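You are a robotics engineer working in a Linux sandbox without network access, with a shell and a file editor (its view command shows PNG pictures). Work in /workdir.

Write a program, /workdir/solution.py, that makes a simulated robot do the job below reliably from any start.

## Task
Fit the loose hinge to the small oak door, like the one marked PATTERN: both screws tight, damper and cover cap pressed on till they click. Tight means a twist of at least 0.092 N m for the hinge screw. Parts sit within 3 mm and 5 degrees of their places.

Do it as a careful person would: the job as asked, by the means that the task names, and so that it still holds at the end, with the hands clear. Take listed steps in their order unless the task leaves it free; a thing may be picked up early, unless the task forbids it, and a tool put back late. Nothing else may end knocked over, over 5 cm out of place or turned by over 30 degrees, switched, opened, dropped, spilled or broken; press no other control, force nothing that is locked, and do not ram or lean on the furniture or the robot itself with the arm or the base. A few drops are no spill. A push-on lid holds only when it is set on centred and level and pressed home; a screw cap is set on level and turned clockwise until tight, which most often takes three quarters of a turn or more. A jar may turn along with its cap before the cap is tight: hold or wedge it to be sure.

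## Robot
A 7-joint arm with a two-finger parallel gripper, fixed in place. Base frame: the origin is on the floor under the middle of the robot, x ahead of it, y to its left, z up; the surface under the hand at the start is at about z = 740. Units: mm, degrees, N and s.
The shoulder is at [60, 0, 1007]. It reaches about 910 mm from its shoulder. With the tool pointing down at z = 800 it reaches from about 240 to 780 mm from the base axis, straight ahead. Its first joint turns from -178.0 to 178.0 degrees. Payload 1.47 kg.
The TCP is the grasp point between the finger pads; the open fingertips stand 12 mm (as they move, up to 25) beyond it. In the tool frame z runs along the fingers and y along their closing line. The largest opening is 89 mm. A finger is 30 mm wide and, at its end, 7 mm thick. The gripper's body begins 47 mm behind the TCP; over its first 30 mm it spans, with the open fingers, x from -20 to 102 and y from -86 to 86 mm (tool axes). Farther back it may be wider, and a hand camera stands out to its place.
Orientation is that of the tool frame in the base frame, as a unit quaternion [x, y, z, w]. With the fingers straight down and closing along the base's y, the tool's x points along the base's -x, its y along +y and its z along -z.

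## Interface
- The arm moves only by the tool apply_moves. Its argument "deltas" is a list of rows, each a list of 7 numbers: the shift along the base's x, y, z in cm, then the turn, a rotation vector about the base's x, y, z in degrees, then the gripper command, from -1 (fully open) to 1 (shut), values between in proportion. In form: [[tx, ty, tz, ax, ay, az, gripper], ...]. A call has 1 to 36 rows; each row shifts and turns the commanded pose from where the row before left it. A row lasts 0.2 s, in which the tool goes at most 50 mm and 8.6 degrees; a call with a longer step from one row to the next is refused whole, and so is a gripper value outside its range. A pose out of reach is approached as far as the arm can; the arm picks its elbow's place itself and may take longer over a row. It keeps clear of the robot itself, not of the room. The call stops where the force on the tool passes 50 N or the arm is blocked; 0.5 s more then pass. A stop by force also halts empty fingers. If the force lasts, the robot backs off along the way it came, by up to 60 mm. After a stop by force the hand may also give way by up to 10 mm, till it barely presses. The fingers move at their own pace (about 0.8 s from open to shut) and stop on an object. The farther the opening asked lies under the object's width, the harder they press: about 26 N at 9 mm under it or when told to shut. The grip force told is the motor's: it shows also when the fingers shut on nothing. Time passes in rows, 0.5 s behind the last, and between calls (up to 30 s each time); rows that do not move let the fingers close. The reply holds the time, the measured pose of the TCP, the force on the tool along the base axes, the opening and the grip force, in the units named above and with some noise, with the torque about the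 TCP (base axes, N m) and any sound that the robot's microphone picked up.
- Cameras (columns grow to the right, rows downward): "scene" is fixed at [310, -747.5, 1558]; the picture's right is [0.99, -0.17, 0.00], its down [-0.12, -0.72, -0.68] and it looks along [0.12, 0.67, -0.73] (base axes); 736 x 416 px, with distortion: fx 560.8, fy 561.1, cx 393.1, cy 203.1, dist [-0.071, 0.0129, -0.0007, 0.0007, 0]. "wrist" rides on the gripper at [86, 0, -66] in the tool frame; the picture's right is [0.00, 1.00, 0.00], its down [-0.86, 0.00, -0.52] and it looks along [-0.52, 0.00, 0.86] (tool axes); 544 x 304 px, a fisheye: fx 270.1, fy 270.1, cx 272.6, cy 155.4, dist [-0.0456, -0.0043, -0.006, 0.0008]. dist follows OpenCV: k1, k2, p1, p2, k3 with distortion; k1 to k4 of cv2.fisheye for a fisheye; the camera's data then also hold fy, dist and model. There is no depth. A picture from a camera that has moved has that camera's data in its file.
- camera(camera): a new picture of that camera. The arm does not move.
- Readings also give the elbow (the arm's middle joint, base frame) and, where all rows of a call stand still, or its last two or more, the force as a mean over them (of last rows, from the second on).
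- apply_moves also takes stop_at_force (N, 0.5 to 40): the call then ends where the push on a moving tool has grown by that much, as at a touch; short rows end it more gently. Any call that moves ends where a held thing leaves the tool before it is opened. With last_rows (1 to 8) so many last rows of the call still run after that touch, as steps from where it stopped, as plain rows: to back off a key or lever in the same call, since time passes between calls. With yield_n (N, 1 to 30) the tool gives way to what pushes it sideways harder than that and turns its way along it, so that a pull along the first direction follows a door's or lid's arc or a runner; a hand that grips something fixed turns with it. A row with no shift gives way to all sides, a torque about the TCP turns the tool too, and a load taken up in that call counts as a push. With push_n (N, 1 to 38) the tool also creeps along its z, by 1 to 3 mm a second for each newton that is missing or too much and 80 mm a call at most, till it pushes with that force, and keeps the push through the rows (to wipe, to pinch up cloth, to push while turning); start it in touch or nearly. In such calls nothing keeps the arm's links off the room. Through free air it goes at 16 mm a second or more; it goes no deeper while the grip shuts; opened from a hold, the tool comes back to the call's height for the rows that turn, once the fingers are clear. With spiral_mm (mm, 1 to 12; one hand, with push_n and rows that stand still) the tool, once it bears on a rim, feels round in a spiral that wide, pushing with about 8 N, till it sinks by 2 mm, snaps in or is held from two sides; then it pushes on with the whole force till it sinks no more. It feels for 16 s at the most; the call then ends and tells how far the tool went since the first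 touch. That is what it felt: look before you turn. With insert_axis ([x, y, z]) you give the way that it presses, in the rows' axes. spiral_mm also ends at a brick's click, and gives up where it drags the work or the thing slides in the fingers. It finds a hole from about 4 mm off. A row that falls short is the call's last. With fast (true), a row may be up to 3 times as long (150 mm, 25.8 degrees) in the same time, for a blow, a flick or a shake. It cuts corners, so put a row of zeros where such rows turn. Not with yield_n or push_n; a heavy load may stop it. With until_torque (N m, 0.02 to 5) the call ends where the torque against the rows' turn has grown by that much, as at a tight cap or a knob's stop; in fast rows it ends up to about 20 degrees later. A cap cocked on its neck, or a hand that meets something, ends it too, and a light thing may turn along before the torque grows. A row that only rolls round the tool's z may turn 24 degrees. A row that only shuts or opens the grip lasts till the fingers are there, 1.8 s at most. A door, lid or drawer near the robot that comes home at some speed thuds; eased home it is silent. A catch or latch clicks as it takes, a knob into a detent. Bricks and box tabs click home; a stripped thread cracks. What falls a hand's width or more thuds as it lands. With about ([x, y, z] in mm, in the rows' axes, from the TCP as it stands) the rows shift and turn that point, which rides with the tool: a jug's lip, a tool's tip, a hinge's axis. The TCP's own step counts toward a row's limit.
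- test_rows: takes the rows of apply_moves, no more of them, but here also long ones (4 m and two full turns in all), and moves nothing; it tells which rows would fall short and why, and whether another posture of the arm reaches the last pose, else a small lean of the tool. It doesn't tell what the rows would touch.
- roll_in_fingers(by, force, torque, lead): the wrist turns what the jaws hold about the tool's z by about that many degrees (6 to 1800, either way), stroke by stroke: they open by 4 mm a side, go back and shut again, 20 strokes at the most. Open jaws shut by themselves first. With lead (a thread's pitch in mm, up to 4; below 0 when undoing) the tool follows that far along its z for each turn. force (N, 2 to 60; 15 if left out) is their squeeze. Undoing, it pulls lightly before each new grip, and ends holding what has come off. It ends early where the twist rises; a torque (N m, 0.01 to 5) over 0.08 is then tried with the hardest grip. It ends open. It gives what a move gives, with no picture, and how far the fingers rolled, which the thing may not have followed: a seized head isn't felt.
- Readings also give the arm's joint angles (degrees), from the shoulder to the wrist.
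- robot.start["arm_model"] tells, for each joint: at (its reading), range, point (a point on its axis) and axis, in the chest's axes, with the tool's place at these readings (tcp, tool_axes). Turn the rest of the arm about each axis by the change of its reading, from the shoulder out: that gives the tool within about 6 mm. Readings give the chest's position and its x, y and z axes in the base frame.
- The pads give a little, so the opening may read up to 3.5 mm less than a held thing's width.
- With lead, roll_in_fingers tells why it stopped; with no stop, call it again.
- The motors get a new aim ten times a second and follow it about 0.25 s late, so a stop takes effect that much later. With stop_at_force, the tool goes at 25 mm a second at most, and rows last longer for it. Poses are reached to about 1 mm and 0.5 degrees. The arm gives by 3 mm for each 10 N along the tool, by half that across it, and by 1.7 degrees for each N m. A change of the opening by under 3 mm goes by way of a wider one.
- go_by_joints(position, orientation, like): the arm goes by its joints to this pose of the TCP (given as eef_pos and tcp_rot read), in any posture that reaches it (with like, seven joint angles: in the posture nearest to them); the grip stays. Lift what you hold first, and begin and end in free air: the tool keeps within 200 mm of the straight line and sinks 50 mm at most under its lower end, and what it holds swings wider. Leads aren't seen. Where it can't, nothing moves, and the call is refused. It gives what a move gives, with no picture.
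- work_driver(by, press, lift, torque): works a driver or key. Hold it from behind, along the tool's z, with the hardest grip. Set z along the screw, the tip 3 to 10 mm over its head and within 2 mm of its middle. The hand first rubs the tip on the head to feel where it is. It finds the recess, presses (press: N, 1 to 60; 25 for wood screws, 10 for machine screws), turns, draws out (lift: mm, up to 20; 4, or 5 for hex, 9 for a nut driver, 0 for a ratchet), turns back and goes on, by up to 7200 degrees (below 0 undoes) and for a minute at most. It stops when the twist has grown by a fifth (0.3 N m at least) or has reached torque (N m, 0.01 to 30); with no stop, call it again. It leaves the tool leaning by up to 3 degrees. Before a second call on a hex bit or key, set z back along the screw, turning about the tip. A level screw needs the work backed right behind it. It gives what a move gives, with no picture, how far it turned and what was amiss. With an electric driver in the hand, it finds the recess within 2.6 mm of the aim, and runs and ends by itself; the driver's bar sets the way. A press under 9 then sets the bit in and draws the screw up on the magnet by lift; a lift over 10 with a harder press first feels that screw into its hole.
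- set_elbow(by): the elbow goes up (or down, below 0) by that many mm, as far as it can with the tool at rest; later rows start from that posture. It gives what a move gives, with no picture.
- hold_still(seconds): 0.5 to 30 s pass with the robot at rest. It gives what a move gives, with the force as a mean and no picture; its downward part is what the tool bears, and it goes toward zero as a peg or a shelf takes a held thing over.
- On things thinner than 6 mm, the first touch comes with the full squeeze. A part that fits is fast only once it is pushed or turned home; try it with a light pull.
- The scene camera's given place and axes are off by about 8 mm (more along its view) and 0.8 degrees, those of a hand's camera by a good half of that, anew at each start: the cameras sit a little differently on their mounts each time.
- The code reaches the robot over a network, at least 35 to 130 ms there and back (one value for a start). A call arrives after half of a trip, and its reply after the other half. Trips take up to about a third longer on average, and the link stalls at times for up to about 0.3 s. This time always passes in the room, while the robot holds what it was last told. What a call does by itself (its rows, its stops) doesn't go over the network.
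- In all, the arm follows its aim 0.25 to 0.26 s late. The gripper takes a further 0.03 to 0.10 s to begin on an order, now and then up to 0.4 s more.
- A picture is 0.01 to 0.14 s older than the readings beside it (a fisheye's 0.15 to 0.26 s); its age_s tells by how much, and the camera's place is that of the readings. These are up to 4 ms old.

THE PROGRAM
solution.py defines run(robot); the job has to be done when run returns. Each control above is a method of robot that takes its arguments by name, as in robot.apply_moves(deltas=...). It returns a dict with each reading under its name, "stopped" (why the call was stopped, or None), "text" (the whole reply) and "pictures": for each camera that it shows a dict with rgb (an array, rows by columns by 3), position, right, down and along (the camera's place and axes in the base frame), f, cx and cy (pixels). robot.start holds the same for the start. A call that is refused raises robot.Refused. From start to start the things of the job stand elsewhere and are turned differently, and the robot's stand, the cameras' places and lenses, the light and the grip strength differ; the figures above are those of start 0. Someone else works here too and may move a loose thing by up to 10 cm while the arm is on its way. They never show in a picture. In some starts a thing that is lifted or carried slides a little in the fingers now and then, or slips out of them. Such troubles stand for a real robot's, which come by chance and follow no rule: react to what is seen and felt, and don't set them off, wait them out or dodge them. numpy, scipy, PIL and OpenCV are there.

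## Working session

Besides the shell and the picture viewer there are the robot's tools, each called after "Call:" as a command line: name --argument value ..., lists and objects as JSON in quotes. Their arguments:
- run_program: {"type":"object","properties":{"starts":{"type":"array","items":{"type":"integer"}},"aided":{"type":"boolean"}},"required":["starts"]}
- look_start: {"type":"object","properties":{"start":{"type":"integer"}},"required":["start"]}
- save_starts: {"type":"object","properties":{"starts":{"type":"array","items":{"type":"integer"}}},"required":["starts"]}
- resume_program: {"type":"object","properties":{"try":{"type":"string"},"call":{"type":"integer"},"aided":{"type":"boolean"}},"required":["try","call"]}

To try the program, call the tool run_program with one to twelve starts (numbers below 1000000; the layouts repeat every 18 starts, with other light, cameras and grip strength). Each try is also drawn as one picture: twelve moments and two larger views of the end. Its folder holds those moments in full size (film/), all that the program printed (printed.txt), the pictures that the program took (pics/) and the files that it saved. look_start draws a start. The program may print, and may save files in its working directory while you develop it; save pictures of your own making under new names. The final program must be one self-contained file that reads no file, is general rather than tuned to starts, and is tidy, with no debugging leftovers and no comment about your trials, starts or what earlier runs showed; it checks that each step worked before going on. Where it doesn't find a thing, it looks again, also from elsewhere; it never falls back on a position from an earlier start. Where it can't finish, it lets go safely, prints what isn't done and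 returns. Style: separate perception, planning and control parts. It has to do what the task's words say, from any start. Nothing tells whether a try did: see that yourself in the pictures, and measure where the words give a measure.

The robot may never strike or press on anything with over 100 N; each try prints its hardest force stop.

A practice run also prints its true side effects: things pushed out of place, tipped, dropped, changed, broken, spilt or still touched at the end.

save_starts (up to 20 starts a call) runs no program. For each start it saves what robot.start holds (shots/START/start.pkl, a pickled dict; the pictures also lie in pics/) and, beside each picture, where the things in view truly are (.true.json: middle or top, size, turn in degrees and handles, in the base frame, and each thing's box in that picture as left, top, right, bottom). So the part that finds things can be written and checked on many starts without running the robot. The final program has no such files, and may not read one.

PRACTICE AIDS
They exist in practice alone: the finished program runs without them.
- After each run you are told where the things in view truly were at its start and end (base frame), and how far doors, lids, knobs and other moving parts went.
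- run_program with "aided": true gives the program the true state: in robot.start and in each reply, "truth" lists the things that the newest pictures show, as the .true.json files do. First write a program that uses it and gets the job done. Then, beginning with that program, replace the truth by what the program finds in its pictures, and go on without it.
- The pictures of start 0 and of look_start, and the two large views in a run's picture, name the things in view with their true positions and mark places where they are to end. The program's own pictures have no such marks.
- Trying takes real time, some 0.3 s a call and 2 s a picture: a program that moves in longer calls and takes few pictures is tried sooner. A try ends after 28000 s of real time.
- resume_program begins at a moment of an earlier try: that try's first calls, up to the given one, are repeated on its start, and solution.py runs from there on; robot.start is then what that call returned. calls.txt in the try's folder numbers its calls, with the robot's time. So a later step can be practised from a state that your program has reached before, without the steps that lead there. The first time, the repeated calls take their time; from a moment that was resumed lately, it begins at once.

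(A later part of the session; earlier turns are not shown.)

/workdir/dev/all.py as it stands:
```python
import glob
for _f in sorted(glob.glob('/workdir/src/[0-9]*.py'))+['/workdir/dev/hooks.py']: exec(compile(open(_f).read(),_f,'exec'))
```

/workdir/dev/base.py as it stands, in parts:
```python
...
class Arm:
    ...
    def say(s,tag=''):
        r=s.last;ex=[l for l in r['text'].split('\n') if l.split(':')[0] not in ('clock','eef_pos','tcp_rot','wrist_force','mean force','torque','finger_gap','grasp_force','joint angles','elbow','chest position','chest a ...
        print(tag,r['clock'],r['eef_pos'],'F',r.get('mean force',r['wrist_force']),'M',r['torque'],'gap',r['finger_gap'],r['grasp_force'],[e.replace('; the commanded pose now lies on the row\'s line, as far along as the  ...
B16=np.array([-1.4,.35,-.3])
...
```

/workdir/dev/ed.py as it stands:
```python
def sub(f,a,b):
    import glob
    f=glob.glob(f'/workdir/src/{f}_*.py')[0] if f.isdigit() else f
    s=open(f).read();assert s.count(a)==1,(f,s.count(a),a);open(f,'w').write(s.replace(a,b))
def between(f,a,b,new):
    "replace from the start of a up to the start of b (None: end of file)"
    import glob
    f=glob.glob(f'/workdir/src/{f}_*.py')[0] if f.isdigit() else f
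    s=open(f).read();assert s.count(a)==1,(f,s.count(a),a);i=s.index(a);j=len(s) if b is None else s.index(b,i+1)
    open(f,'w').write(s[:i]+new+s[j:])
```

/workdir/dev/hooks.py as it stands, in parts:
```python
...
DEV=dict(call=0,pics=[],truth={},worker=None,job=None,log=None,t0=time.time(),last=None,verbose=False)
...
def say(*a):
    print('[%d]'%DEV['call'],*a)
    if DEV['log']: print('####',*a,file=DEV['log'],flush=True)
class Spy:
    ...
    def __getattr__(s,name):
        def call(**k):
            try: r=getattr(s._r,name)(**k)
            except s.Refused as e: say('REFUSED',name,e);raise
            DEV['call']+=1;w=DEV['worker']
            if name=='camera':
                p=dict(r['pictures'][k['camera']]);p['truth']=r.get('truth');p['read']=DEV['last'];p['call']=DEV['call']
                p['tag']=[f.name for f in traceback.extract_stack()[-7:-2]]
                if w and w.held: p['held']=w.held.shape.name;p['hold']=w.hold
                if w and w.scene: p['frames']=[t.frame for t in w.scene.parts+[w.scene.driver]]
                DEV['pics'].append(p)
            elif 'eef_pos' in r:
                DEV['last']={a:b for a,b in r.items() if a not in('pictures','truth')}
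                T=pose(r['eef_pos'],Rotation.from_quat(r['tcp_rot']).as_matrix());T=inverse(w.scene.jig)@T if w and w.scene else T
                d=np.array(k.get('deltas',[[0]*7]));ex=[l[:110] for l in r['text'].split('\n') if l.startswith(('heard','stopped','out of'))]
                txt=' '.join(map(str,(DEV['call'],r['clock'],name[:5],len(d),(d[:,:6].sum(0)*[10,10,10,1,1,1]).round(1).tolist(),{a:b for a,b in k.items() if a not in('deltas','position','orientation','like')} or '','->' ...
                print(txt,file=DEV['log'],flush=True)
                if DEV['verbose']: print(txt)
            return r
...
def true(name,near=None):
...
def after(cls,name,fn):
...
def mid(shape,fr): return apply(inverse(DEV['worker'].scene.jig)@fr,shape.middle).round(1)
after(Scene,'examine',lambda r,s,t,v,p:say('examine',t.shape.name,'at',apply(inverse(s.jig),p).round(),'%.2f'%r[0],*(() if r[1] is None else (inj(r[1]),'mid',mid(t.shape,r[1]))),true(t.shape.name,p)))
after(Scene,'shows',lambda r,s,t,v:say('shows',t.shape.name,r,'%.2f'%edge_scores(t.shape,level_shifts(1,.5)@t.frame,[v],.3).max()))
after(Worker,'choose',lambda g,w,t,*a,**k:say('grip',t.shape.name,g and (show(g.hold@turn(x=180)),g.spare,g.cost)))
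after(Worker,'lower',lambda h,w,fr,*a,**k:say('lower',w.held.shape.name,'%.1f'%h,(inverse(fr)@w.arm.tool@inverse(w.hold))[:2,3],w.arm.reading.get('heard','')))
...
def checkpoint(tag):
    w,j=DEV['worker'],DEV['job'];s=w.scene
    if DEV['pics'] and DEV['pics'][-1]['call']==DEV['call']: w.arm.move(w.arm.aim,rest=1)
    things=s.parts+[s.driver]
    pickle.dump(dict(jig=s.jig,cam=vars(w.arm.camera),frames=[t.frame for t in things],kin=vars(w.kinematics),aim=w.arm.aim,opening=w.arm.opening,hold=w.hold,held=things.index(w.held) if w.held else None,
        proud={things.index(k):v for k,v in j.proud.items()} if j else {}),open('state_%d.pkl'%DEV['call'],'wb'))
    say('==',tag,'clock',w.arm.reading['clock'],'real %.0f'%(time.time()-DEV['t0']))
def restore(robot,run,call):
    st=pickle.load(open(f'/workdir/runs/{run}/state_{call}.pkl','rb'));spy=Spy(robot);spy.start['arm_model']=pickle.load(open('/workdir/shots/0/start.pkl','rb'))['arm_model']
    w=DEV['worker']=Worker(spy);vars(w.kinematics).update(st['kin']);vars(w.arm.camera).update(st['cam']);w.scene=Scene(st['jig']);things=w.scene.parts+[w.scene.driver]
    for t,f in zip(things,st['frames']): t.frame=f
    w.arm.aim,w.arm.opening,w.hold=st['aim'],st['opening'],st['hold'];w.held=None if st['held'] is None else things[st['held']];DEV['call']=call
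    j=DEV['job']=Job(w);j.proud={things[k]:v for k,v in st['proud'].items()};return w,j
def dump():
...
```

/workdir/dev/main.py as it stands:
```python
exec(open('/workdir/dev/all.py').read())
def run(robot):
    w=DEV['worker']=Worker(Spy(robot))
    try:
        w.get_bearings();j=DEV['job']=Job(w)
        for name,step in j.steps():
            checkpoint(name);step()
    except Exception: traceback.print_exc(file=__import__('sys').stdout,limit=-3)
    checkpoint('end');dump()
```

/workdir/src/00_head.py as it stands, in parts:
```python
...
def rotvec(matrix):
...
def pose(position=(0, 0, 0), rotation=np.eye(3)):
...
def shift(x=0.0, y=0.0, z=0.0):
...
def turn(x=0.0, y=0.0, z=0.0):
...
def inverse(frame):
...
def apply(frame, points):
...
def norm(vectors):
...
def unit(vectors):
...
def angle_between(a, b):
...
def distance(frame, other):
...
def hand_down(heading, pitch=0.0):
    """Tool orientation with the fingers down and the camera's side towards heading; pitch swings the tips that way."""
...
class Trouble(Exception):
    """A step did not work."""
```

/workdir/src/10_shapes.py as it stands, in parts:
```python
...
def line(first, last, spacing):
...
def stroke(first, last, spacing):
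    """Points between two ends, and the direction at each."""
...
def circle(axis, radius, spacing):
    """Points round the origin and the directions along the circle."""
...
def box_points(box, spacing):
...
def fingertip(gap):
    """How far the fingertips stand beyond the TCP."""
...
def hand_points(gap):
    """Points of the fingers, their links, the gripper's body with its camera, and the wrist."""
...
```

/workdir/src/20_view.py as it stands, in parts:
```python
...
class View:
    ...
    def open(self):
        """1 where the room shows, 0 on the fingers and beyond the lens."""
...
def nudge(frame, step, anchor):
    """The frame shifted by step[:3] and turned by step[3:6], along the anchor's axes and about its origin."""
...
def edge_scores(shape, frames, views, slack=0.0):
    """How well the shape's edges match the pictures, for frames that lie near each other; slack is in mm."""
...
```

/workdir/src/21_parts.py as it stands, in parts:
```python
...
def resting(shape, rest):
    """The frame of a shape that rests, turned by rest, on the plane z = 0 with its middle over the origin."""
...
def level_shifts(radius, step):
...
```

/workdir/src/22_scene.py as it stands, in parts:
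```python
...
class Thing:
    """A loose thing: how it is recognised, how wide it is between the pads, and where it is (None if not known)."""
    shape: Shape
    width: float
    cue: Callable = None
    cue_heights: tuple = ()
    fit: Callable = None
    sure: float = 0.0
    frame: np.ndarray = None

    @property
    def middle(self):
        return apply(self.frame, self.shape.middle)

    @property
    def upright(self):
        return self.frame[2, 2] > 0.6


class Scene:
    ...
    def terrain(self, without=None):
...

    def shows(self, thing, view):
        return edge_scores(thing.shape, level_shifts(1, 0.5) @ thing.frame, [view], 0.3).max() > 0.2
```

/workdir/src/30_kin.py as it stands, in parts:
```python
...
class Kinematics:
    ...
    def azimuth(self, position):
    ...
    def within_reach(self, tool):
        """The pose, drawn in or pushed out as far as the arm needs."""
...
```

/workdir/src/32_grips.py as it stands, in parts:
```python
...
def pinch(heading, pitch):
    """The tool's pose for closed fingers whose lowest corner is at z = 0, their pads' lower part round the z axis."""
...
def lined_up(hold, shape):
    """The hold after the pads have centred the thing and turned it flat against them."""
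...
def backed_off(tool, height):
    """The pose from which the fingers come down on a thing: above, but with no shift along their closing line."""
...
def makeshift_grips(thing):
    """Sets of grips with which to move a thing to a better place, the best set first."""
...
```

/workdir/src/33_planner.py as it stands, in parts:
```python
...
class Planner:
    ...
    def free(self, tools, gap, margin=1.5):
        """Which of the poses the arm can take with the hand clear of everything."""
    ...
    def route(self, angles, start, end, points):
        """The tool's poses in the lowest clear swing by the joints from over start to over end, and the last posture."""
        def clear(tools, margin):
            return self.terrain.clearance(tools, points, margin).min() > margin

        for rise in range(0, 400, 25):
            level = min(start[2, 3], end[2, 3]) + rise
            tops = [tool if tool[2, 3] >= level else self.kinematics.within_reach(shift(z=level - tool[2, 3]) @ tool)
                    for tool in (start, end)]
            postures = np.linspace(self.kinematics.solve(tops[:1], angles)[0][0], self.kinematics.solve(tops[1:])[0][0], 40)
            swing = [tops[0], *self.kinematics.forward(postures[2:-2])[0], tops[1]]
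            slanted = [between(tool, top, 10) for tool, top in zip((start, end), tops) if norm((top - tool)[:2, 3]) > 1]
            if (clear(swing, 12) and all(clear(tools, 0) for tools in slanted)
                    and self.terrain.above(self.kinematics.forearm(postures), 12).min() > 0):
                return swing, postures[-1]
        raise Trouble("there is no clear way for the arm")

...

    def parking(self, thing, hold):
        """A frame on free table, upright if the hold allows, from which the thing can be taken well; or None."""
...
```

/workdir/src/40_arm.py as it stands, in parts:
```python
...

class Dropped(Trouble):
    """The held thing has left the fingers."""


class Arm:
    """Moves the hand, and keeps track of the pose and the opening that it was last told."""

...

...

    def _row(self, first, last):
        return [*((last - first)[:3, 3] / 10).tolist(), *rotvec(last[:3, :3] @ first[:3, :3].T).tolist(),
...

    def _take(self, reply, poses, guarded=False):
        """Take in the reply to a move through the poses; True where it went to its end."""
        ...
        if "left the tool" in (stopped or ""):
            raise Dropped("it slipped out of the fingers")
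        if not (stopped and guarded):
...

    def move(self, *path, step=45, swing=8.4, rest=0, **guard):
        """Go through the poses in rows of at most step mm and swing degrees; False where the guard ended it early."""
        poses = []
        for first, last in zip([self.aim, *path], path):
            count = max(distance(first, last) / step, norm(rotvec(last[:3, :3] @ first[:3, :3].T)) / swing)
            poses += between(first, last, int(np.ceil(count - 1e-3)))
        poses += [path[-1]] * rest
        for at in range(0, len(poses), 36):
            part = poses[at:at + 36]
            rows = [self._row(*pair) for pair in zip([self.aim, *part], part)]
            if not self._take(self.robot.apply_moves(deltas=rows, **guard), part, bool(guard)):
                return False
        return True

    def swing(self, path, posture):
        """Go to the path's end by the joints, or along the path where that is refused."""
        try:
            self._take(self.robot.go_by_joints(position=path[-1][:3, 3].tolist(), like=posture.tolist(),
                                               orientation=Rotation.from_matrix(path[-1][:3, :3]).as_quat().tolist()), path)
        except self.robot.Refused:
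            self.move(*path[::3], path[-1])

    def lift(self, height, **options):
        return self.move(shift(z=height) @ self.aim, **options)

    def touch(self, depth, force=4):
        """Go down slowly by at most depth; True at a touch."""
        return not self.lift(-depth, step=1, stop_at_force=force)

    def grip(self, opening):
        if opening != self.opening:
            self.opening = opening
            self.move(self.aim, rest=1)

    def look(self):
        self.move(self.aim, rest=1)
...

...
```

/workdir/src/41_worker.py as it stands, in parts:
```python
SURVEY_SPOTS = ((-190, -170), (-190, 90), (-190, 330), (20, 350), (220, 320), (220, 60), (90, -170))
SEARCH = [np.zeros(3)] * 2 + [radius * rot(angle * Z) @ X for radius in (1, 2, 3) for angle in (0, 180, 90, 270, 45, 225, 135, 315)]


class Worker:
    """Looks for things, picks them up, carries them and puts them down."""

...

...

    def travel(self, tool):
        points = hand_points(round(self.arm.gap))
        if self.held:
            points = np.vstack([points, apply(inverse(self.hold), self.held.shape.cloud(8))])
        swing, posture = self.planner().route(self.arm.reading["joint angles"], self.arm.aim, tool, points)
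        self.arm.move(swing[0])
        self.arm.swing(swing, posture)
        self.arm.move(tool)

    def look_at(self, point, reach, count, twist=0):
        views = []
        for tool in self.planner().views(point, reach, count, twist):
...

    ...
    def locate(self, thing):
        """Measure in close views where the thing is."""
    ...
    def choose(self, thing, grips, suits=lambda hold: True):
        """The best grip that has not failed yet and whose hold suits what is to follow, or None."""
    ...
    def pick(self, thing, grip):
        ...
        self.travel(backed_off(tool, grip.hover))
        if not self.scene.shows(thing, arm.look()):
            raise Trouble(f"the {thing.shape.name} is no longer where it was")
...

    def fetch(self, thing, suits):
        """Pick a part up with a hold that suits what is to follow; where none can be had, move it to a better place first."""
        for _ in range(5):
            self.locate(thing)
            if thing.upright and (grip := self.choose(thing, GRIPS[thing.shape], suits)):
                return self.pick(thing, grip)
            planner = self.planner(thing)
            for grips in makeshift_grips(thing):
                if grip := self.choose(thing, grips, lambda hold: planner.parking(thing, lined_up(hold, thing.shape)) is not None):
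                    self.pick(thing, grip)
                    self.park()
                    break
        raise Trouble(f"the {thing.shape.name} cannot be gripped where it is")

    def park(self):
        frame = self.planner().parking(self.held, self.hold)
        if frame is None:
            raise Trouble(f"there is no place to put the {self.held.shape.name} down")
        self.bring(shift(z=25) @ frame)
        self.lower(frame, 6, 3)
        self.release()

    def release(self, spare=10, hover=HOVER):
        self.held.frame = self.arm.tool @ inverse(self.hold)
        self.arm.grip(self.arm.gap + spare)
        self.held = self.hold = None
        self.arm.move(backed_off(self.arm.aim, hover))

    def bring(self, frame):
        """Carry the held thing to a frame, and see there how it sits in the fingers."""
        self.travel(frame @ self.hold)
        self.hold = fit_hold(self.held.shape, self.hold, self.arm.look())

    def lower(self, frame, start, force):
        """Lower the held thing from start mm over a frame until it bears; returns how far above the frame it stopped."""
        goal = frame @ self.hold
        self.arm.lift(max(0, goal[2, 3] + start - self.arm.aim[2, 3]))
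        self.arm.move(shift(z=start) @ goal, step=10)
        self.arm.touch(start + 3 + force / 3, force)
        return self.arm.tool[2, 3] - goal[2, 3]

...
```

View /workdir/pics/m.png

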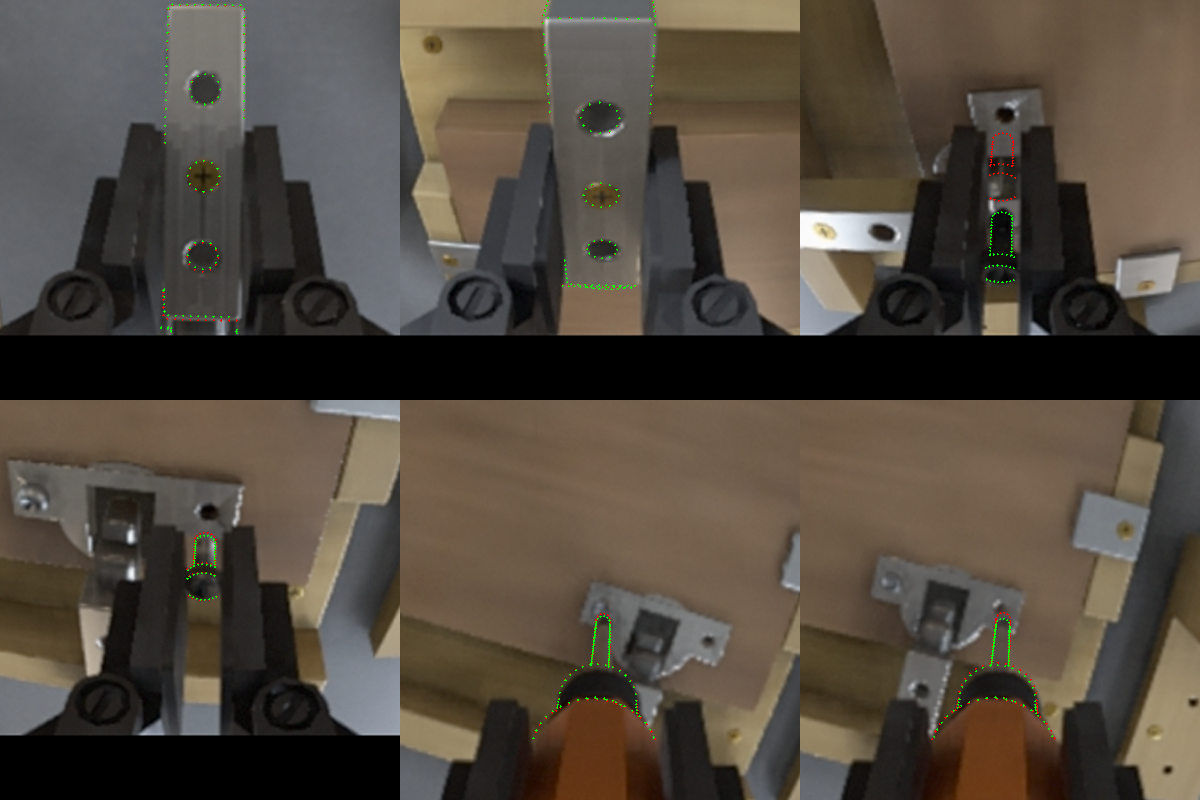

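```bash
cd /workdir && cat > src/23_hold.py <<'EOF'
def fit_hold(shape, hold, view, descent, floor):
    """The hold on a thing that may have slid between the pads.

    One picture does not tell how far off the thing is; that follows from its meeting the floor after a descent.
    """
    frame, pads = view.tool @ inverse(hold), view.tool @ shift(z=18)
    forwards = unit(np.cross(pads[:3, 1], Z))
    slides = np.array([pose(along * forwards + across * pads[:3, 1]) for along in line(-30, 30, 0.4) for across in (-0.5, 0, 0.5)])
    results = []
    for pitch in range(-60, 61):
        pivoted = nudge(frame, (0, 0, 0, 0, pitch, 0), pads)
        frames = slides @ shift(z=floor + descent - apply(pivoted, shape.cloud(8))[:, 2].min()) @ pivoted
        scores = edge_scores(shape, frames, [view], 0.3) - 0.03 * abs(pitch) ** 0.5
        results.append((scores.max(), frames[scores.argmax()]))
    return inverse(max(results, key=score_of)[1]) @ view.tool


EOF
cat > /tmp/e.py <<'EOF'
exec(open('/workdir/dev/ed.py').read())
between('22','    def shows(self',None,'''
def shows(views, shape, frame):
    """Whether the pictures show the shape at that frame."""
    return edge_scores(shape, level_shifts(1, 0.5) @ frame, views, 0.3).max() > 0.2


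''')
between('33','    def parking(self',None,'''    def level_spots(self, near, room):
        """Spots with that much bare, level ground round them; near ones that are easy to reach come first."""
        x0, x1, _, y1 = TABLE
        spots = apply(inverse(self.terrain.to_jig), box_points((x0 + 70, x1 - 70, -170, y1 - 70, 0, 0), 25))
        spots[:, 2] -= self.terrain.above(spots)
        around = np.concatenate([circle(Z, radius, 15)[0] for radius in line(5, room, 15)])
        spots = spots[np.abs(self.terrain.above(spots[:, None] + around, 12)).max(1) < 1]
        awkward = np.maximum(np.abs(self.kinematics.radius(spots) - 520) - 70, 0)
        return spots[np.argsort(norm(spots - near) + 2 * awkward)]

    def proving(self, shape, frame, hold):
        """A frame, turned like the given one, in which the held thing just touches bare ground; and that ground's height."""
        spots, cloud = self.level_spots(frame[:3, 3], 32), shape.cloud(8) @ frame[:3, :3].T
        for spot in sorted(spots, key=lambda spot: -round(spot[2])):
            proving = pose(spot - cloud[:, 2].min() * Z, frame[:3, :3])
            if (self.terrain.above(cloud + proving[:3, 3], 12).min() > -1
                    and self.free([shift(z=height) @ proving @ hold for height in (3, HOVER)], 40).all()):
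                return proving, spot[2]
        raise Trouble("there is no bare ground within reach")

    def parking_spots(self, thing):
        spots = self.level_spots(thing.middle, np.ptp(thing.shape.cloud(8), axis=0).max() / 2 + 25)
        return spots[apply(self.terrain.to_jig, spots)[:, 2] < 1]

    def parking(self, thing, hold):
        """A frame on free table, upright if the hold allows, from which the thing can be taken well; or None."""
        for rest, spot in itertools.product(RESTS[thing.shape], self.parking_spots(thing)[:60:6]):
            inwards = pose(spot) @ turn(z=self.kinematics.azimuth(spot) + 180)
            frames = np.array([inwards @ turn(z=angle) @ resting(thing.shape, rest)
                               for angle in sorted(range(-180, 180, 30), key=abs)])
            for frame in frames[self.free(shift(z=2) @ frames @ hold, thing.width + 10)]:
                parked = replace(thing, frame=frame)
                if next(self.grips(parked, next(makeshift_grips(parked))), None):
                    return frame
        return None


''')
between('40','class Dropped','class Arm','')
between('40','    def _row(self','    def _take(self','''    @property
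    def load(self):
        """The upward force on the hand."""
        return self.reading.get("mean force", self.reading["wrist_force"])[2]

''')
sub('40','raise Dropped(','raise Trouble(')
between('40','    def move(self','    def swing(self','''    def move(self, *path, step=45, swing=8.4, rest=0, **guard):
        """Follow a path of poses and finger openings, in rows of at most step mm and swing degrees, then rest some rows.

        Returns False where the guard ended the move early.
        """
        states = [(self.aim, self.opening)]
        for goal in path:
            tool, opening = states[-1]
            if np.isscalar(goal):
                states.append((tool, goal))
            else:
                count = max(distance(tool, goal) / step, norm(rotvec(goal[:3, :3] @ tool[:3, :3].T)) / swing)
                states += [(passed, opening) for passed in between(tool, goal, int(np.ceil(count - 1e-3)))]
        states += states[-1:] * rest
        for at in range(1, len(states), 36):
            tools, openings = zip(*states[at:at + 36])
            rows = [[*((last - first)[:3, 3] / 10).tolist(), *rotvec(last[:3, :3] @ first[:3, :3].T).tolist(),
                     float(np.clip(1 - 2 * opening / FULL_GAP, -1, 1))]
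                    for first, last, opening in zip([self.aim, *tools], tools, openings)]
            self.opening = openings[-1]
            if not self._take(self.robot.apply_moves(deltas=rows, **guard), tools, bool(guard)):
                return False
        return True

''')
between('40','    def touch(self','    def look(self','''    def touch(self, depth, force=4):
        """Go down slowly by at most depth; True at a touch."""
        return not self.lift(-depth, step=max(1, depth / 30), stop_at_force=force)

    def grip(self, opening):
        if opening != self.opening:
            self.move(opening)

''')
between('41','SEARCH = ','class Worker','''SEARCH_RINGS = [[pose()] + [pose(radius * rot(angle * Z) @ X) for angle in (0, 180, 90, 270, 45, 225, 135, 315)]
                for radius in (1.2, 2.2, 3.2)]


''')
between('41','    def travel(self','    def look_at(self','''    def travel(self, tool):
        """Go up, over and down to a pose; what is held comes down gently, since it may have slid."""
        points = hand_points(round(self.arm.gap))
        if self.held:
            points = np.vstack([points, apply(inverse(self.hold), self.held.shape.cloud(8))])
        swing, posture = self.planner().route(self.arm.reading["joint angles"], self.arm.aim, tool, points)
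        self.arm.move(swing[0])
        self.arm.swing(swing, posture)
        self.arm.move(tool, **{"step": 5, "stop_at_force": 6} if self.held else {})

''')
sub('41','if not self.scene.shows(thing, arm.look()):','if not shows([arm.look()], thing.shape, thing.frame):')
between('41','    def fetch(self',None,'''    def fetch(self, thing, suits):
        """Pick a located part up with a hold that suits what is to follow; where none can be had, move it first."""
        for _ in range(5):
            if thing.upright and (grip := self.choose(thing, GRIPS[thing.shape], suits)):
                return self.pick(thing, grip)
            planner = self.planner(thing)
            for grips in makeshift_grips(thing):
                if grip := self.choose(thing, grips, lambda hold: planner.parking(thing, lined_up(hold, thing.shape)) is not None):
                    self.pick(thing, grip)
                    self.park()
                    break
            self.locate(thing)
        raise Trouble(f"the {thing.shape.name} cannot be gripped where it is")

    @property
    def held_frame(self):
        return self.arm.tool @ inverse(self.hold)

    def lower(self, frame, start, force):
        """Lower the held thing from start mm over a frame until it bears; returns how far above the frame it stopped."""
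        arm, goal = self.arm, frame @ self.hold
        arm.lift(max(0, goal[2, 3] + start - arm.aim[2, 3]))
        if arm.move(shift(z=start) @ goal, step=5, stop_at_force=6):
            arm.touch(start + 3 + force / 3, force)
        return arm.tool[2, 3] - goal[2, 3]

    def release(self, spare=10, hover=HOVER):
        self.held.frame, self.held = self.held_frame, None
        self.arm.grip(self.arm.gap + spare)
        self.arm.move(backed_off(self.arm.aim, hover), step=12)

    def measure_hold(self, frame):
        """Find out anew how the held thing sits in the fingers, by a look and a touch on bare ground."""
        proving, floor = self.planner().proving(self.held.shape, frame, self.hold)
        self.travel(shift(z=HOVER) @ proving @ self.hold)
        view = self.arm.look()
        if not self.arm.touch(2 * HOVER, 3):
            raise Trouble(f"the {self.held.shape.name} has slid too far in the fingers")
        self.hold = fit_hold(self.held.shape, self.hold, view, (view.tool - self.arm.tool)[2, 3], floor)
        self.arm.lift(10)
        if not self.planner().free([shift(z=1) @ frame @ self.hold], self.held.width, 0)[0]:
            raise Trouble(f"the {self.held.shape.name} has slid too far in the fingers")

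    def approaches(self, frame, hover):
        """Bring the held thing over a frame and yield places to try: the frame, then, with the hold measured, round it."""
        self.travel(shift(z=hover) @ frame @ self.hold)
        view = self.arm.look()
        if abs(self.arm.gap - self.held.width) > 2.5:
            raise Trouble(f"the {self.held.shape.name} is no longer held properly")
        if shows([view], self.held.shape, self.held_frame):
            yield from (frame, frame)
        for ring in SEARCH_RINGS:
            self.measure_hold(frame)
            self.travel(shift(z=hover) @ frame @ self.hold)
            yield from frame @ np.array(ring)
        raise Trouble(f"the {self.held.shape.name} does not go into place")

    def insert(self, frame, start, force, slack):
        """Lower the held thing into a frame, until it bears within slack of it."""
        for place in self.approaches(frame, start + 12):
            if abs(self.lower(place, start, force)) < slack:
                return

    def park(self):
        """Put the held thing down: the screwdriver into its stand, a part on free table, upright if the hold allows."""
        if self.held is self.scene.driver:
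            self.insert(self.scene.jig @ DRIVER_PLACE, 60, 5, 20)
            return self.release(18, 66)
        planner = self.planner()
        frame = planner.parking(self.held, self.hold)
        if frame is None:
            spot = planner.parking_spots(self.held)[0]
            self.travel(pose(spot + 100 * Z, hand_down(self.kinematics.azimuth(spot))))
            self.arm.touch(90)
        else:
            self.travel(shift(z=25) @ frame @ self.hold)
            if self.lower(frame, 6, 3) < -3:
                self.arm.touch(HOVER)
        return self.release()

    def recover(self):
        """After a Trouble, get the hand empty and clear."""
        arm = self.arm
        arm.move(rest=2)
        if self.held and arm.gap < 2:
            fall = self.scene.terrain(self.held).above(apply(self.held_frame, self.held.shape.middle))
            self.held.frame, self.held = shift(z=5 - fall) @ self.held_frame, None
        if not self.held:
            arm.grip(min(arm.gap + 8, FULL_GAP))
        arm.move(self.kinematics.within_reach(shift(z=15) @ arm.aim), step=8)
        if self.held:
            self.park()


''')
EOF
python3 /tmp/e.py
cat > src/50_job.py <<'EOF'
# ======================================================================================================================
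# The job
# ======================================================================================================================

LEAD, THREAD, RECESS = 2.0, 10, 3   # the screw's advance in a turn, its way in, and the depth of its cross
HEAD = 2                            # from the middle of the screw's head to its top
TIGHT = 0.25                        # N m, with a good margin over what the hinge screw needs


def helix(frame, turns, hold, push=0.0, floor=-np.inf):
    """Tool poses that turn a screw in from its frame, pressing on by push mm but sinking no lower than floor."""
    return [frame @ shift(z=max(floor, LEAD * (angle - turns[0]) / 360 - push)) @ turn(z=angle) @ hold for angle in turns]


class Job:
    """The steps of fitting the hinge. Each checks its own result and may be run again after a Trouble."""

    def __init__(self, worker):
        self.worker, self.arm, self.scene = worker, worker.arm, worker.scene
        self.holes = {screw: self.scene.jig @ place for screw, place in zip(self.scene.screws, SCREW_PLACES)}
        self.proud = {}        # how far each started screw still stands out
        self.fast = set()      # the screws that are tight and the clips that have clicked

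    def fits_at(self, thing, frame):
        """A test of whether a hold lets the hand put the thing in that frame and open there."""
        planner = self.worker.planner(thing)
        return lambda hold: planner.free([frame @ hold, shift(z=HOVER) @ frame @ hold], thing.width + 10).all()

    def seat_hinge(self):
        worker, hinge, place = self.worker, self.scene.hinge, self.scene.jig @ HINGE_PLACE
        for _ in range(4):
            worker.locate(hinge)
            if distance(hinge.frame, place) < 2 and angle_between(hinge.frame[:3, 0], place[:3, 0]) < 2.5:
                return
            worker.fetch(hinge, self.fits_at(hinge, place))
            worker.insert(place, 15, 8, 2)
            worker.release()
        raise Trouble("the hinge does not sit square in its hole")

    def bites(self):
        """Whether the held screw withstands a light pull."""
        seated = self.arm.tool
        self.arm.move(shift(z=2.5) @ seated, rest=3)
        load = self.arm.load
        self.arm.move(seated)
        return load < -2

    def start_screw(self, screw, hole):
        """Set a screw into its hole and turn it with the fingers until its thread bites."""
        worker, planner, mouth = self.worker, self.worker.planner(screw), shift(z=THREAD) @ hole
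        worker.locate(screw)
        worker.fetch(screw, lambda hold: len(planner.stroke(mouth, hold, 18)) > 5)
        turns = planner.stroke(mouth, worker.hold, 18)
        if len(turns) < 3:
            raise Trouble("the screw cannot be turned as it is held")
        for place in worker.approaches(mouth @ turn(z=turns[0]), 14):
            height = worker.lower(place, 6, 3)
            if abs(height) < 1.6:
                self.proud[screw] = THREAD - LEAD * np.ptp(turns) / 360
                self.arm.move(*helix(place, turns - turns[0], worker.hold, push=2 - height))
                if self.bites():
                    return worker.release(8, 14)
                del self.proud[screw]

    def finger_stroke(self, screw, hole):
        """The most upright hold, just clear of the flange, with which the fingers can turn the screw, and its turns."""
        planner = self.worker.planner(screw)
        holds = [shift(z=-1.3) @ pinch(0, pitch) for pitch in range(0, 31, 5)]
        strokes = [planner.stroke(hole, hold, 15) for hold in holds]
        best = np.argmax([len(turns) * 0.85 ** index for index, turns in enumerate(strokes)])
        if len(strokes[best]) < 3:
            raise Trouble("the fingers cannot turn the screw there")
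        return holds[best], strokes[best]

    def feel_head(self, screw, hole, above):
        """Measure with the shut fingertips how far the screw stands out."""
        self.arm.move(above, 3)
        self.arm.touch(THREAD + 8)
        tips = inverse(hole) @ self.arm.tool @ shift(z=fingertip(0))
        self.proud[screw] = tips[:3, 3] @ tips[:3, 2] / tips[2, 2] - HEAD
        screw.frame = shift(z=self.proud[screw]) @ hole
        self.arm.move(above, 15)
        if self.proud[screw] < -1.5:
            del self.proud[screw]
            raise Trouble("the screw is not in its hole")

    def run_down(self, screw, hole):
        """Turn the started screw in with the fingers, as deep as they get it."""
        hold, turns = self.finger_stroke(screw, hole)
        upright = hold[2, 2] < -0.9999
        swing, least, sunk = (20, -0.5, 2.7) if upright else (8.4, 2.5, 5)
        turns = turns[::2] if upright else turns
        above = shift(z=THREAD + 8) @ hole @ turn(z=turns[0]) @ hold
        self.worker.travel(above)
        for _ in range(5):
            for proud in np.arange(self.proud[screw], max(least, self.proud[screw] - 6), -LEAD * np.ptp(turns) / 360):
                height = max(0, proud - sunk)
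                back = [shift(z=height + 2) @ hole @ turn(z=angle) @ hold for angle in turns[::-1]]
                self.arm.move(shift(z=-2) @ back[-1], 0, *helix(shift(z=height) @ hole, turns, hold, 1, -height), 15, *back,
                              swing=swing)
            self.feel_head(screw, hole, above)
            if self.proud[screw] < least + 1.7:
                return
        raise Trouble("the screw does not go down")

    def set_screw(self, screw):
        if screw not in self.proud:
            self.start_screw(screw, self.holes[screw])
        self.arm.grip(15)
        self.run_down(screw, self.holes[screw])

    def drive(self, screw, hole):
        """Turn the screw with the held screwdriver, in quarter turns, until the twist says that it is tight."""
        worker, proud = self.worker, max(0, self.proud[screw])
        bottom = shift(z=HEAD - RECESS) @ hole
        turns = worker.planner().stroke(bottom, worker.hold, 27)
        if len(turns) < 13:
            raise Trouble("the screwdriver cannot be turned as it is held")
        turns = turns[len(turns) // 2 - 6:][:13]
        for place in worker.approaches(bottom @ turn(z=turns[0]), 14):
            for _ in range(int(4 * (proud + 1.5) / LEAD)):
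                height = worker.lower(place, proud + RECESS + 3, 4)
                if not -2 < height < proud + RECESS + 1:
                    break
                if not self.arm.move(*helix(place, turns - turns[0], worker.hold, 3 - height), swing=2.6, until_torque=TIGHT):
                    self.fast.add(screw)
                    return self.arm.lift(14)
                engaged = (worker.held_frame - place)[2, 3] < proud + RECESS / 2
                self.arm.lift(RECESS + 6)
                self.arm.move(*helix(shift(z=proud + RECESS + 3) @ place, turns - turns[0], worker.hold)[::-1])
                if not engaged:
                    break

    def tighten(self):
        worker, driver = self.worker, self.scene.driver
        planner, loose = worker.planner(driver), [screw for screw in self.holes if screw not in self.fast]
        if not loose:
            return
        grip = worker.choose(driver, GRIPS[DRIVER],
                             lambda hold: all(len(planner.stroke(self.holes[screw], hold, 27)) > 14 for screw in loose))
        if grip is None:
            raise Trouble("the screwdriver cannot be gripped")
        worker.pick(driver, grip)
        for screw in loose:
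            self.drive(screw, self.holes[screw])
        worker.park()

    def clip_on(self, clip, offset):
        """Press the damper or the cap onto the hinge's arm until it clicks, and see that it stays."""
        worker, hinge = self.worker, self.scene.hinge
        if clip is self.scene.damper:
            worker.locate(hinge)
        seat = hinge.frame @ offset
        worker.locate(clip)
        worker.fetch(clip, self.fits_at(clip, seat))
        for place in worker.approaches(seat, 24):
            worker.lower(place, 11, 20)
            if self.arm.clicked:
                break
        worker.release()
        if not shows(worker.look_at(clip.middle, 160, 2), clip.shape, seat):
            raise Trouble(f"the {clip.shape.name} did not stay on")

    def steps(self):
        return [("seat the hinge", self.seat_hinge),
                ("set the first screw", partial(self.set_screw, self.scene.screws[0])),
                ("set the second screw", partial(self.set_screw, self.scene.screws[1])),
                ("tighten the screws", self.tighten),
                ("press the damper on", partial(self.clip_on, self.scene.damper, DAMPER_PLACE)),
                ("press the cover cap on", partial(self.clip_on, self.scene.cap, CAP_PLACE))]


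def persist(worker, name, step, tries=6):
    """Run a step until it works, with the hand made empty and clear after each Trouble; False if it never does."""
    for action in [step] + [worker.recover, step] * tries:
        try:
            if action is not step or not worker.held:
                action()
                if action is step:
                    return True
        except Trouble as trouble:
            print(f"While trying to {name}: {trouble}.")
    return False


EOF
cat > src/90_run.py <<'EOF'
def run(robot):
    worker = Worker(robot)
    home = worker.arm.tool
    if not persist(worker, "find the work", worker.get_bearings, 1):
        print("Not done: the whole job.")
        return
    undone = list(itertools.dropwhile(lambda step: persist(worker, *step), Job(worker).steps()))
    persist(worker, "withdraw", partial(worker.withdraw, home), 2)
    print(f"Not done: {', '.join(name for name, _ in undone)}." if undone else "The hinge is fitted.")
EOF
python3 - <<'EOF'
exec(open('/workdir/dev/ed.py').read())
sub('41','''        if self.held:
            self.park()

''','''        if self.held:
            self.park()

    def withdraw(self, home):
        self.recover()
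        self.travel(home)
        self.arm.grip(FULL_GAP)

''')
between('50','def persist(',None,'''def persist(worker, name, step, tries=7):
    """Run a step until it works, with the hand made empty and clear before each new try; False if it never does."""
    for attempt in range(tries):
        try:
            if attempt:
                worker.recover()
            step()
            return True
        except Trouble as trouble:
            print(f"While trying to {name}: {trouble}.")
    return False


''')
sub('90','worker.get_bearings, 1)','worker.get_bearings, 2)');sub('90','home), 2)','home), 3)')
H='/workdir/dev/hooks.py'
between(H,"after(Scene,'shows'","after(Worker,'choose'",'''after(globals(),'shows',lambda r,v,sh,f:say('shows',sh.name,r,'%.2f'%edge_scores(sh,level_shifts(1,.5)@f,v,.3).max(),'mid',mid(sh,f),true(sh.name,f[:3,3])))
after(Job,'bites',lambda r,j:say('bites',r))
after(Job,'feel_head',lambda r,j,s,*a:say('proud %.1f'%j.proud[s]))
after(Job,'finger_stroke',lambda r,*a:say('finger pitch %.0f stroke %.0f'%(angle_between(r[0][:3,2],-Z),np.ptp(r[1]))))
after(Job,'drive',lambda r,*a:say('tight'))
''')
s=open(H).read()
s=s.replace("proud={things.index(k):v for k,v in j.proud.items()} if j else {})","proud={things.index(k):v for k,v in j.proud.items()} if j else {},fast=[things.index(k) for k in j.fast] if j else [])")
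s=s.replace("for k,v in st['proud'].items()};return","for k,v in st['proud'].items()};j.fast={things[k] for k in st.get('fast',[])};return")
s=s.replace("'F',r['wrist_force']","'F',r.get('mean force',r['wrist_force'])")
s+='''
after(Worker,'__init__',lambda r,w,*a:DEV.update(worker=w))
after(Job,'__init__',lambda r,j,*a:DEV.update(job=j))
_persist,_run=persist,run
def persist(w,name,*a):
    if w.scene: checkpoint(name)
    return _persist(w,name,*a)
_print=print
def print(*a,**k):
    _print(*a,**k)
    if 'file' not in k and DEV['log'] and str(a[0]).startswith(('While','Not')): _print('####',*a,file=DEV['log'],flush=True)
def run(robot):
    try: _run(Spy(robot))
    except Exception: traceback.print_exc(file=__import__('sys').stdout,limit=-4)
    say('real %.0f'%(time.time()-DEV['t0']));dump()
'''
s=s.replace("    print('[%d]'%DEV['call'],*a)\n    if DEV['log']: print('####',*a,","    if DEV['verbose']: print('[%d]'%DEV['call'],*a)\n    if DEV['log']: print('####','[%d]'%DEV['call'],*a,").replace("if DEV['verbose']: print(txt)","if DEV['verbose']>1: print(txt)")
open(H,'w').write(s)
open('/workdir/dev/main.py','w').write("exec(open('/workdir/dev/all.py').read())\n")
EOF
cat > dev/mk.sh <<'EOF'
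#!/bin/bash
# mk.sh RUN CALL FIRST [LAST] [extra code]
cat > /workdir/solution.py <<EOT
exec(open('/workdir/dev/all.py').read())
def run(robot):
    w,j=restore(robot,'$1',$2);DEV['verbose']=1
    $5
    try:
        for step in j.steps()[$3:$4]:
            if not persist(w,*step): break
    except Exception: traceback.print_exc(file=__import__('sys').stdout,limit=-3)
    checkpoint('end');dump()
EOT
EOF
cp dev/main.py solution.py; python3 solution.py; python3 -m pyflakes <(cat src/*) 2>&1 | head
```

```text
python3.13: No module named pyflakes
```

Call:
run_program --starts '[1,13]' --aided true

```text
start 1: the program ran to its end; ended at 394 s after 334 calls; force stops 0; side effects: none; picture: runs/025_start1/film.png
truly, at the start (base frame, mm): loose cup hinge middle [502.0, 500.0, 762.0], turned -85.0 degrees; hinge screw middle [614.0, 143.0, 748.0], turned -26.0 degrees; hinge screw middle [696.0, 10.0, 748.0], turned -110.0 degrees; clip-on damper middle [523.0, 163.0, 750.0], turned 126.0 degrees; hinge cover cap middle [413.0, 383.0, 746.0], turned -48.0 degrees
truly, at the end (base frame, mm): loose cup hinge middle [667.0, 207.0, 776.0], turned -45.0 degrees; hinge screw middle [606.0, 152.0, 743.0], turned -63.0 degrees; hinge screw middle [696.0, 10.0, 748.0], turned -110.0 degrees; clip-on damper middle [523.0, 163.0, 750.0], turned 126.0 degrees; hinge cover cap middle [413.0, 383.0, 746.0], turned -48.0 degrees
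While trying to seat the hinge: it slipped out of the fingers.
While trying to set the first screw: it slipped out of the fingers.
While trying to set the first screw: the screw is no longer where it was.
While trying to set the first screw: the screw is no longer where it was.
While trying to set the first screw: the screw is no longer where it was.
While trying to set the first screw: the screw is no longer where it was.
While trying to set the first screw: the screw is no longer where it was.
While trying to set the first screw: the screw is no longer where it was.
Not done: set the first screw, set the second screw, tighten the screws, press the damper on, press the cover cap on.

start 13: the program ran to its end; ended at 782 s after 413 calls; force stops 0; side effects: none; picture: runs/025_start13/film.png
truly, at the start (base frame, mm): loose cup hinge middle [631.0, 17.0, 755.0], turned -38.0 degrees; hinge screw middle [454.0, -476.0, 748.0], turned -156.0 degrees; clip-on damper middle [529.0, -11.0, 750.0], turned 73.0 degrees; hinge cover cap middle [417.0, -149.0, 746.0], turned -116.0 degrees; orange cross screwdriver middle [639.0, -455.0, 833.0], turned 0.0 degrees
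truly, at the end (base frame, mm): loose cup hinge middle [568.0, -324.0, 776.0], turned -91.0 degrees; hinge screw middle [610.0, -349.0, 768.0], turned 92.0 degrees; clip-on damper middle [581.0, -324.0, 795.0], turned -91.0 degrees; hinge cover cap middle [534.0, -323.0, 791.0], turned 89.0 degrees; orange cross screwdriver middle [639.0, -454.0, 833.0], turned 0.0 degrees
The hinge is fitted.
```

```bash
cd /workdir; grep -h '^####' runs/025_start1/log.txt | cut -c6-200
```

```text
[45] == seat the hinge clock 60.3 real 52
[56] examine hinge at [ 55. 323.  20.] 1.94 [ 82.5 299.4  18.6 -40.4  -2.3   1.3] mid [ 55.1 322.5  21.9] true [ 54.9 323.9  22. ] yaw -130 tilt 3
[56] grip hinge (array([-42.,   0.,  34.,   0.,   0.,  -0.]), 16, 6.0)
[60] shows hinge True 1.06 mid [ 55.1 322.5  21.9] true [ 54.9 323.9  22. ] yaw -130 tilt 3
While trying to seat the hinge: it slipped out of the fingers.
[78] examine hinge at [-35.   1.  17.] 0.00 true [-16.6  92.7  36. ] yaw -136 tilt 29
[99] examine hinge at [ 17. 316.  11.] 0.63 [  8.2 269.3  -4.7 -90.   -1.6 -36.7] mid [ 11.  305.   -1.9] true [-16.6  92.7  36. ] yaw -136 tilt 29
[109] examine hinge at [-31. 105.  47.] 1.87 [  5.8  66.7  48.7 -50.6 -27.5  10.3] mid [-16.3  92.3  36.5] true [-16.6  92.7  36. ] yaw -136 tilt 29
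[109] grip hinge (array([-35.,   0.,  31.,   0.,   0.,  -0.]), 16, 3.5)
[114] shows hinge True 1.09 mid [-16.3  92.3  36.5] true [-16.6  92.7  36. ] yaw -136 tilt 29
[122] shows hinge True 0.98 mid [-35.1   0.2  63.5] true [-35.7   0.1  64. ] yaw -90 tilt 0
[124] lower hinge 0.5 [ 0.27 -0.27] 
[138] examine hinge at [-35.  -0.  37.] 1.92 [ 0.1 -0.3 31.6 -0.1 -0.   0.4] mid [-35.5  -0.2  36.4] true [-35.7   0.1  36. ] yaw -90 tilt 0
[139] == set the first screw clock 171.1 real 123
[148] examine screw at [-120.   -8.    8.] 2.04 [-118.3   -7.7   15.   -45.     0.     0. ] mid [-118.3   -7.7    8.3] true [-118.4   -7.7    8. ] yaw -71 tilt 0
[148] grip screw (array([ 0.,  0., 21., 45.,  0., -0.]), 12, 0)
[153] shows screw True 0.29 mid [-118.3   -7.7    8.3] true [-118.4   -7.7    8. ] yaw -71 tilt 0
While trying to set the first screw: it slipped out of the fingers.
[171] examine screw at [-25.  11.  17.] 0.00 true [-117.7    4.3    3. ] yaw -108 tilt 79
[196] examine screw at [-116.    1.    4.] 1.81 [-112.2    2.6    5.1  -18.    80.    -0. ] mid [-118.4    4.6    3.9] true [-117.7    4.3    3. ] yaw -108 tilt 79
[196] grip screw None
[196] grip screw (array([-21.8,   0. ,  -5.3,   0. , -80. ,  -0. ]), 12, 5)
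[202] shows screw False 0.03 mid [-118.4    4.6    3.9] true [-117.7    4.3    3. ] yaw -108 tilt 79
While trying to set the first screw: the screw is no longer where it was.
[221] examine screw at [-118.    5.    4.] 1.77 [-112.2    3.1    5.1  -15.    80.    -0. ] mid [-118.5    4.8    3.9] true [-117.7    4.3    3. ] yaw -108 tilt 79
[221] grip screw None
[221] grip screw (array([-21.8,   0. ,  -5.3,   0. , -80. ,  -0. ]), 12, 5)
[227] shows screw False -0.04 mid [-118.5    4.8    3.9] true [-117.7    4.3    3. ] yaw -108 tilt 79
While trying to set the first screw: the screw is no longer where it was.
[246] examine screw at [-119.    5.    4.] 1.87 [-112.4    2.4    5.1  -18.    80.    -0. ] mid [-118.6    4.5    3.9] true [-117.7    4.3    3. ] yaw -108 tilt 79
[246] grip screw None
[246] grip screw (array([-21.8,   0. ,  -5.3,   0. , -80. ,  -0. ]), 12, 5)
[252] shows screw False 0.10 mid [-118.6    4.5    3.9] true [-117.7    4.3    3. ] yaw -108 tilt 79
While trying to set the first screw: the screw is no longer where it was.
[271] examine screw at [-119.    4.    4.] 1.77 [-112.1    2.7    5.1  -18.    80.    -0. ] mid [-118.4    4.7    3.9] true [-117.7    4.3    3. ] yaw -108 tilt 79
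[271] grip screw None
[271] grip screw (array([-21.8,   0. ,  -5.3,   0. , -80. ,  -0. ]), 12, 5)
[277] shows screw False 0.06 mid [-118.4    4.7    3.9] true [-117.7    4.3    3. ] yaw -108 tilt 79
While trying to set the first screw: the screw is no longer where it was.
[296] examine screw at [-118.    5.    4.] 1.89 [-111.9    2.8    5.1  -15.    80.    -0. ] mid [-118.3    4.5    3.9] true [-117.7    4.3    3. ] yaw -108 tilt 79
[296] grip screw None
[296] grip screw (array([-21.8,   0. ,  -5.3,   0. , -80. ,  -0. ]), 12, 5)
[302] shows screw False 0.02 mid [-118.3    4.5    3.9] true [-117.7    4.3    3. ] yaw -108 tilt 79
While trying to set the first screw: the screw is no longer where it was.
[321] examine screw at [-118.    5.    4.] 1.81 [-112.1    3.1    5.1  -11.    80.    -0. ] mid [-118.6    4.4    3.9] true [-117.7    4.3    3. ] yaw -108 tilt 79
[321] grip screw None
[321] grip screw (array([-20.2,   0. ,   3.6,   0. , -80. ,  -0. ]), 12, 0)
[327] shows screw False 0.02 mid [-118.6    4.4    3.9] true [-117.7    4.3    3. ] yaw -108 tilt 79
While trying to set the first screw: the screw is no longer where it was.
[328] == withdraw clock 384.9 real 242
Not done: set the first screw, set the second screw, tighten the screws, press the damper on, press the cover cap on.
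[334] real 245
```

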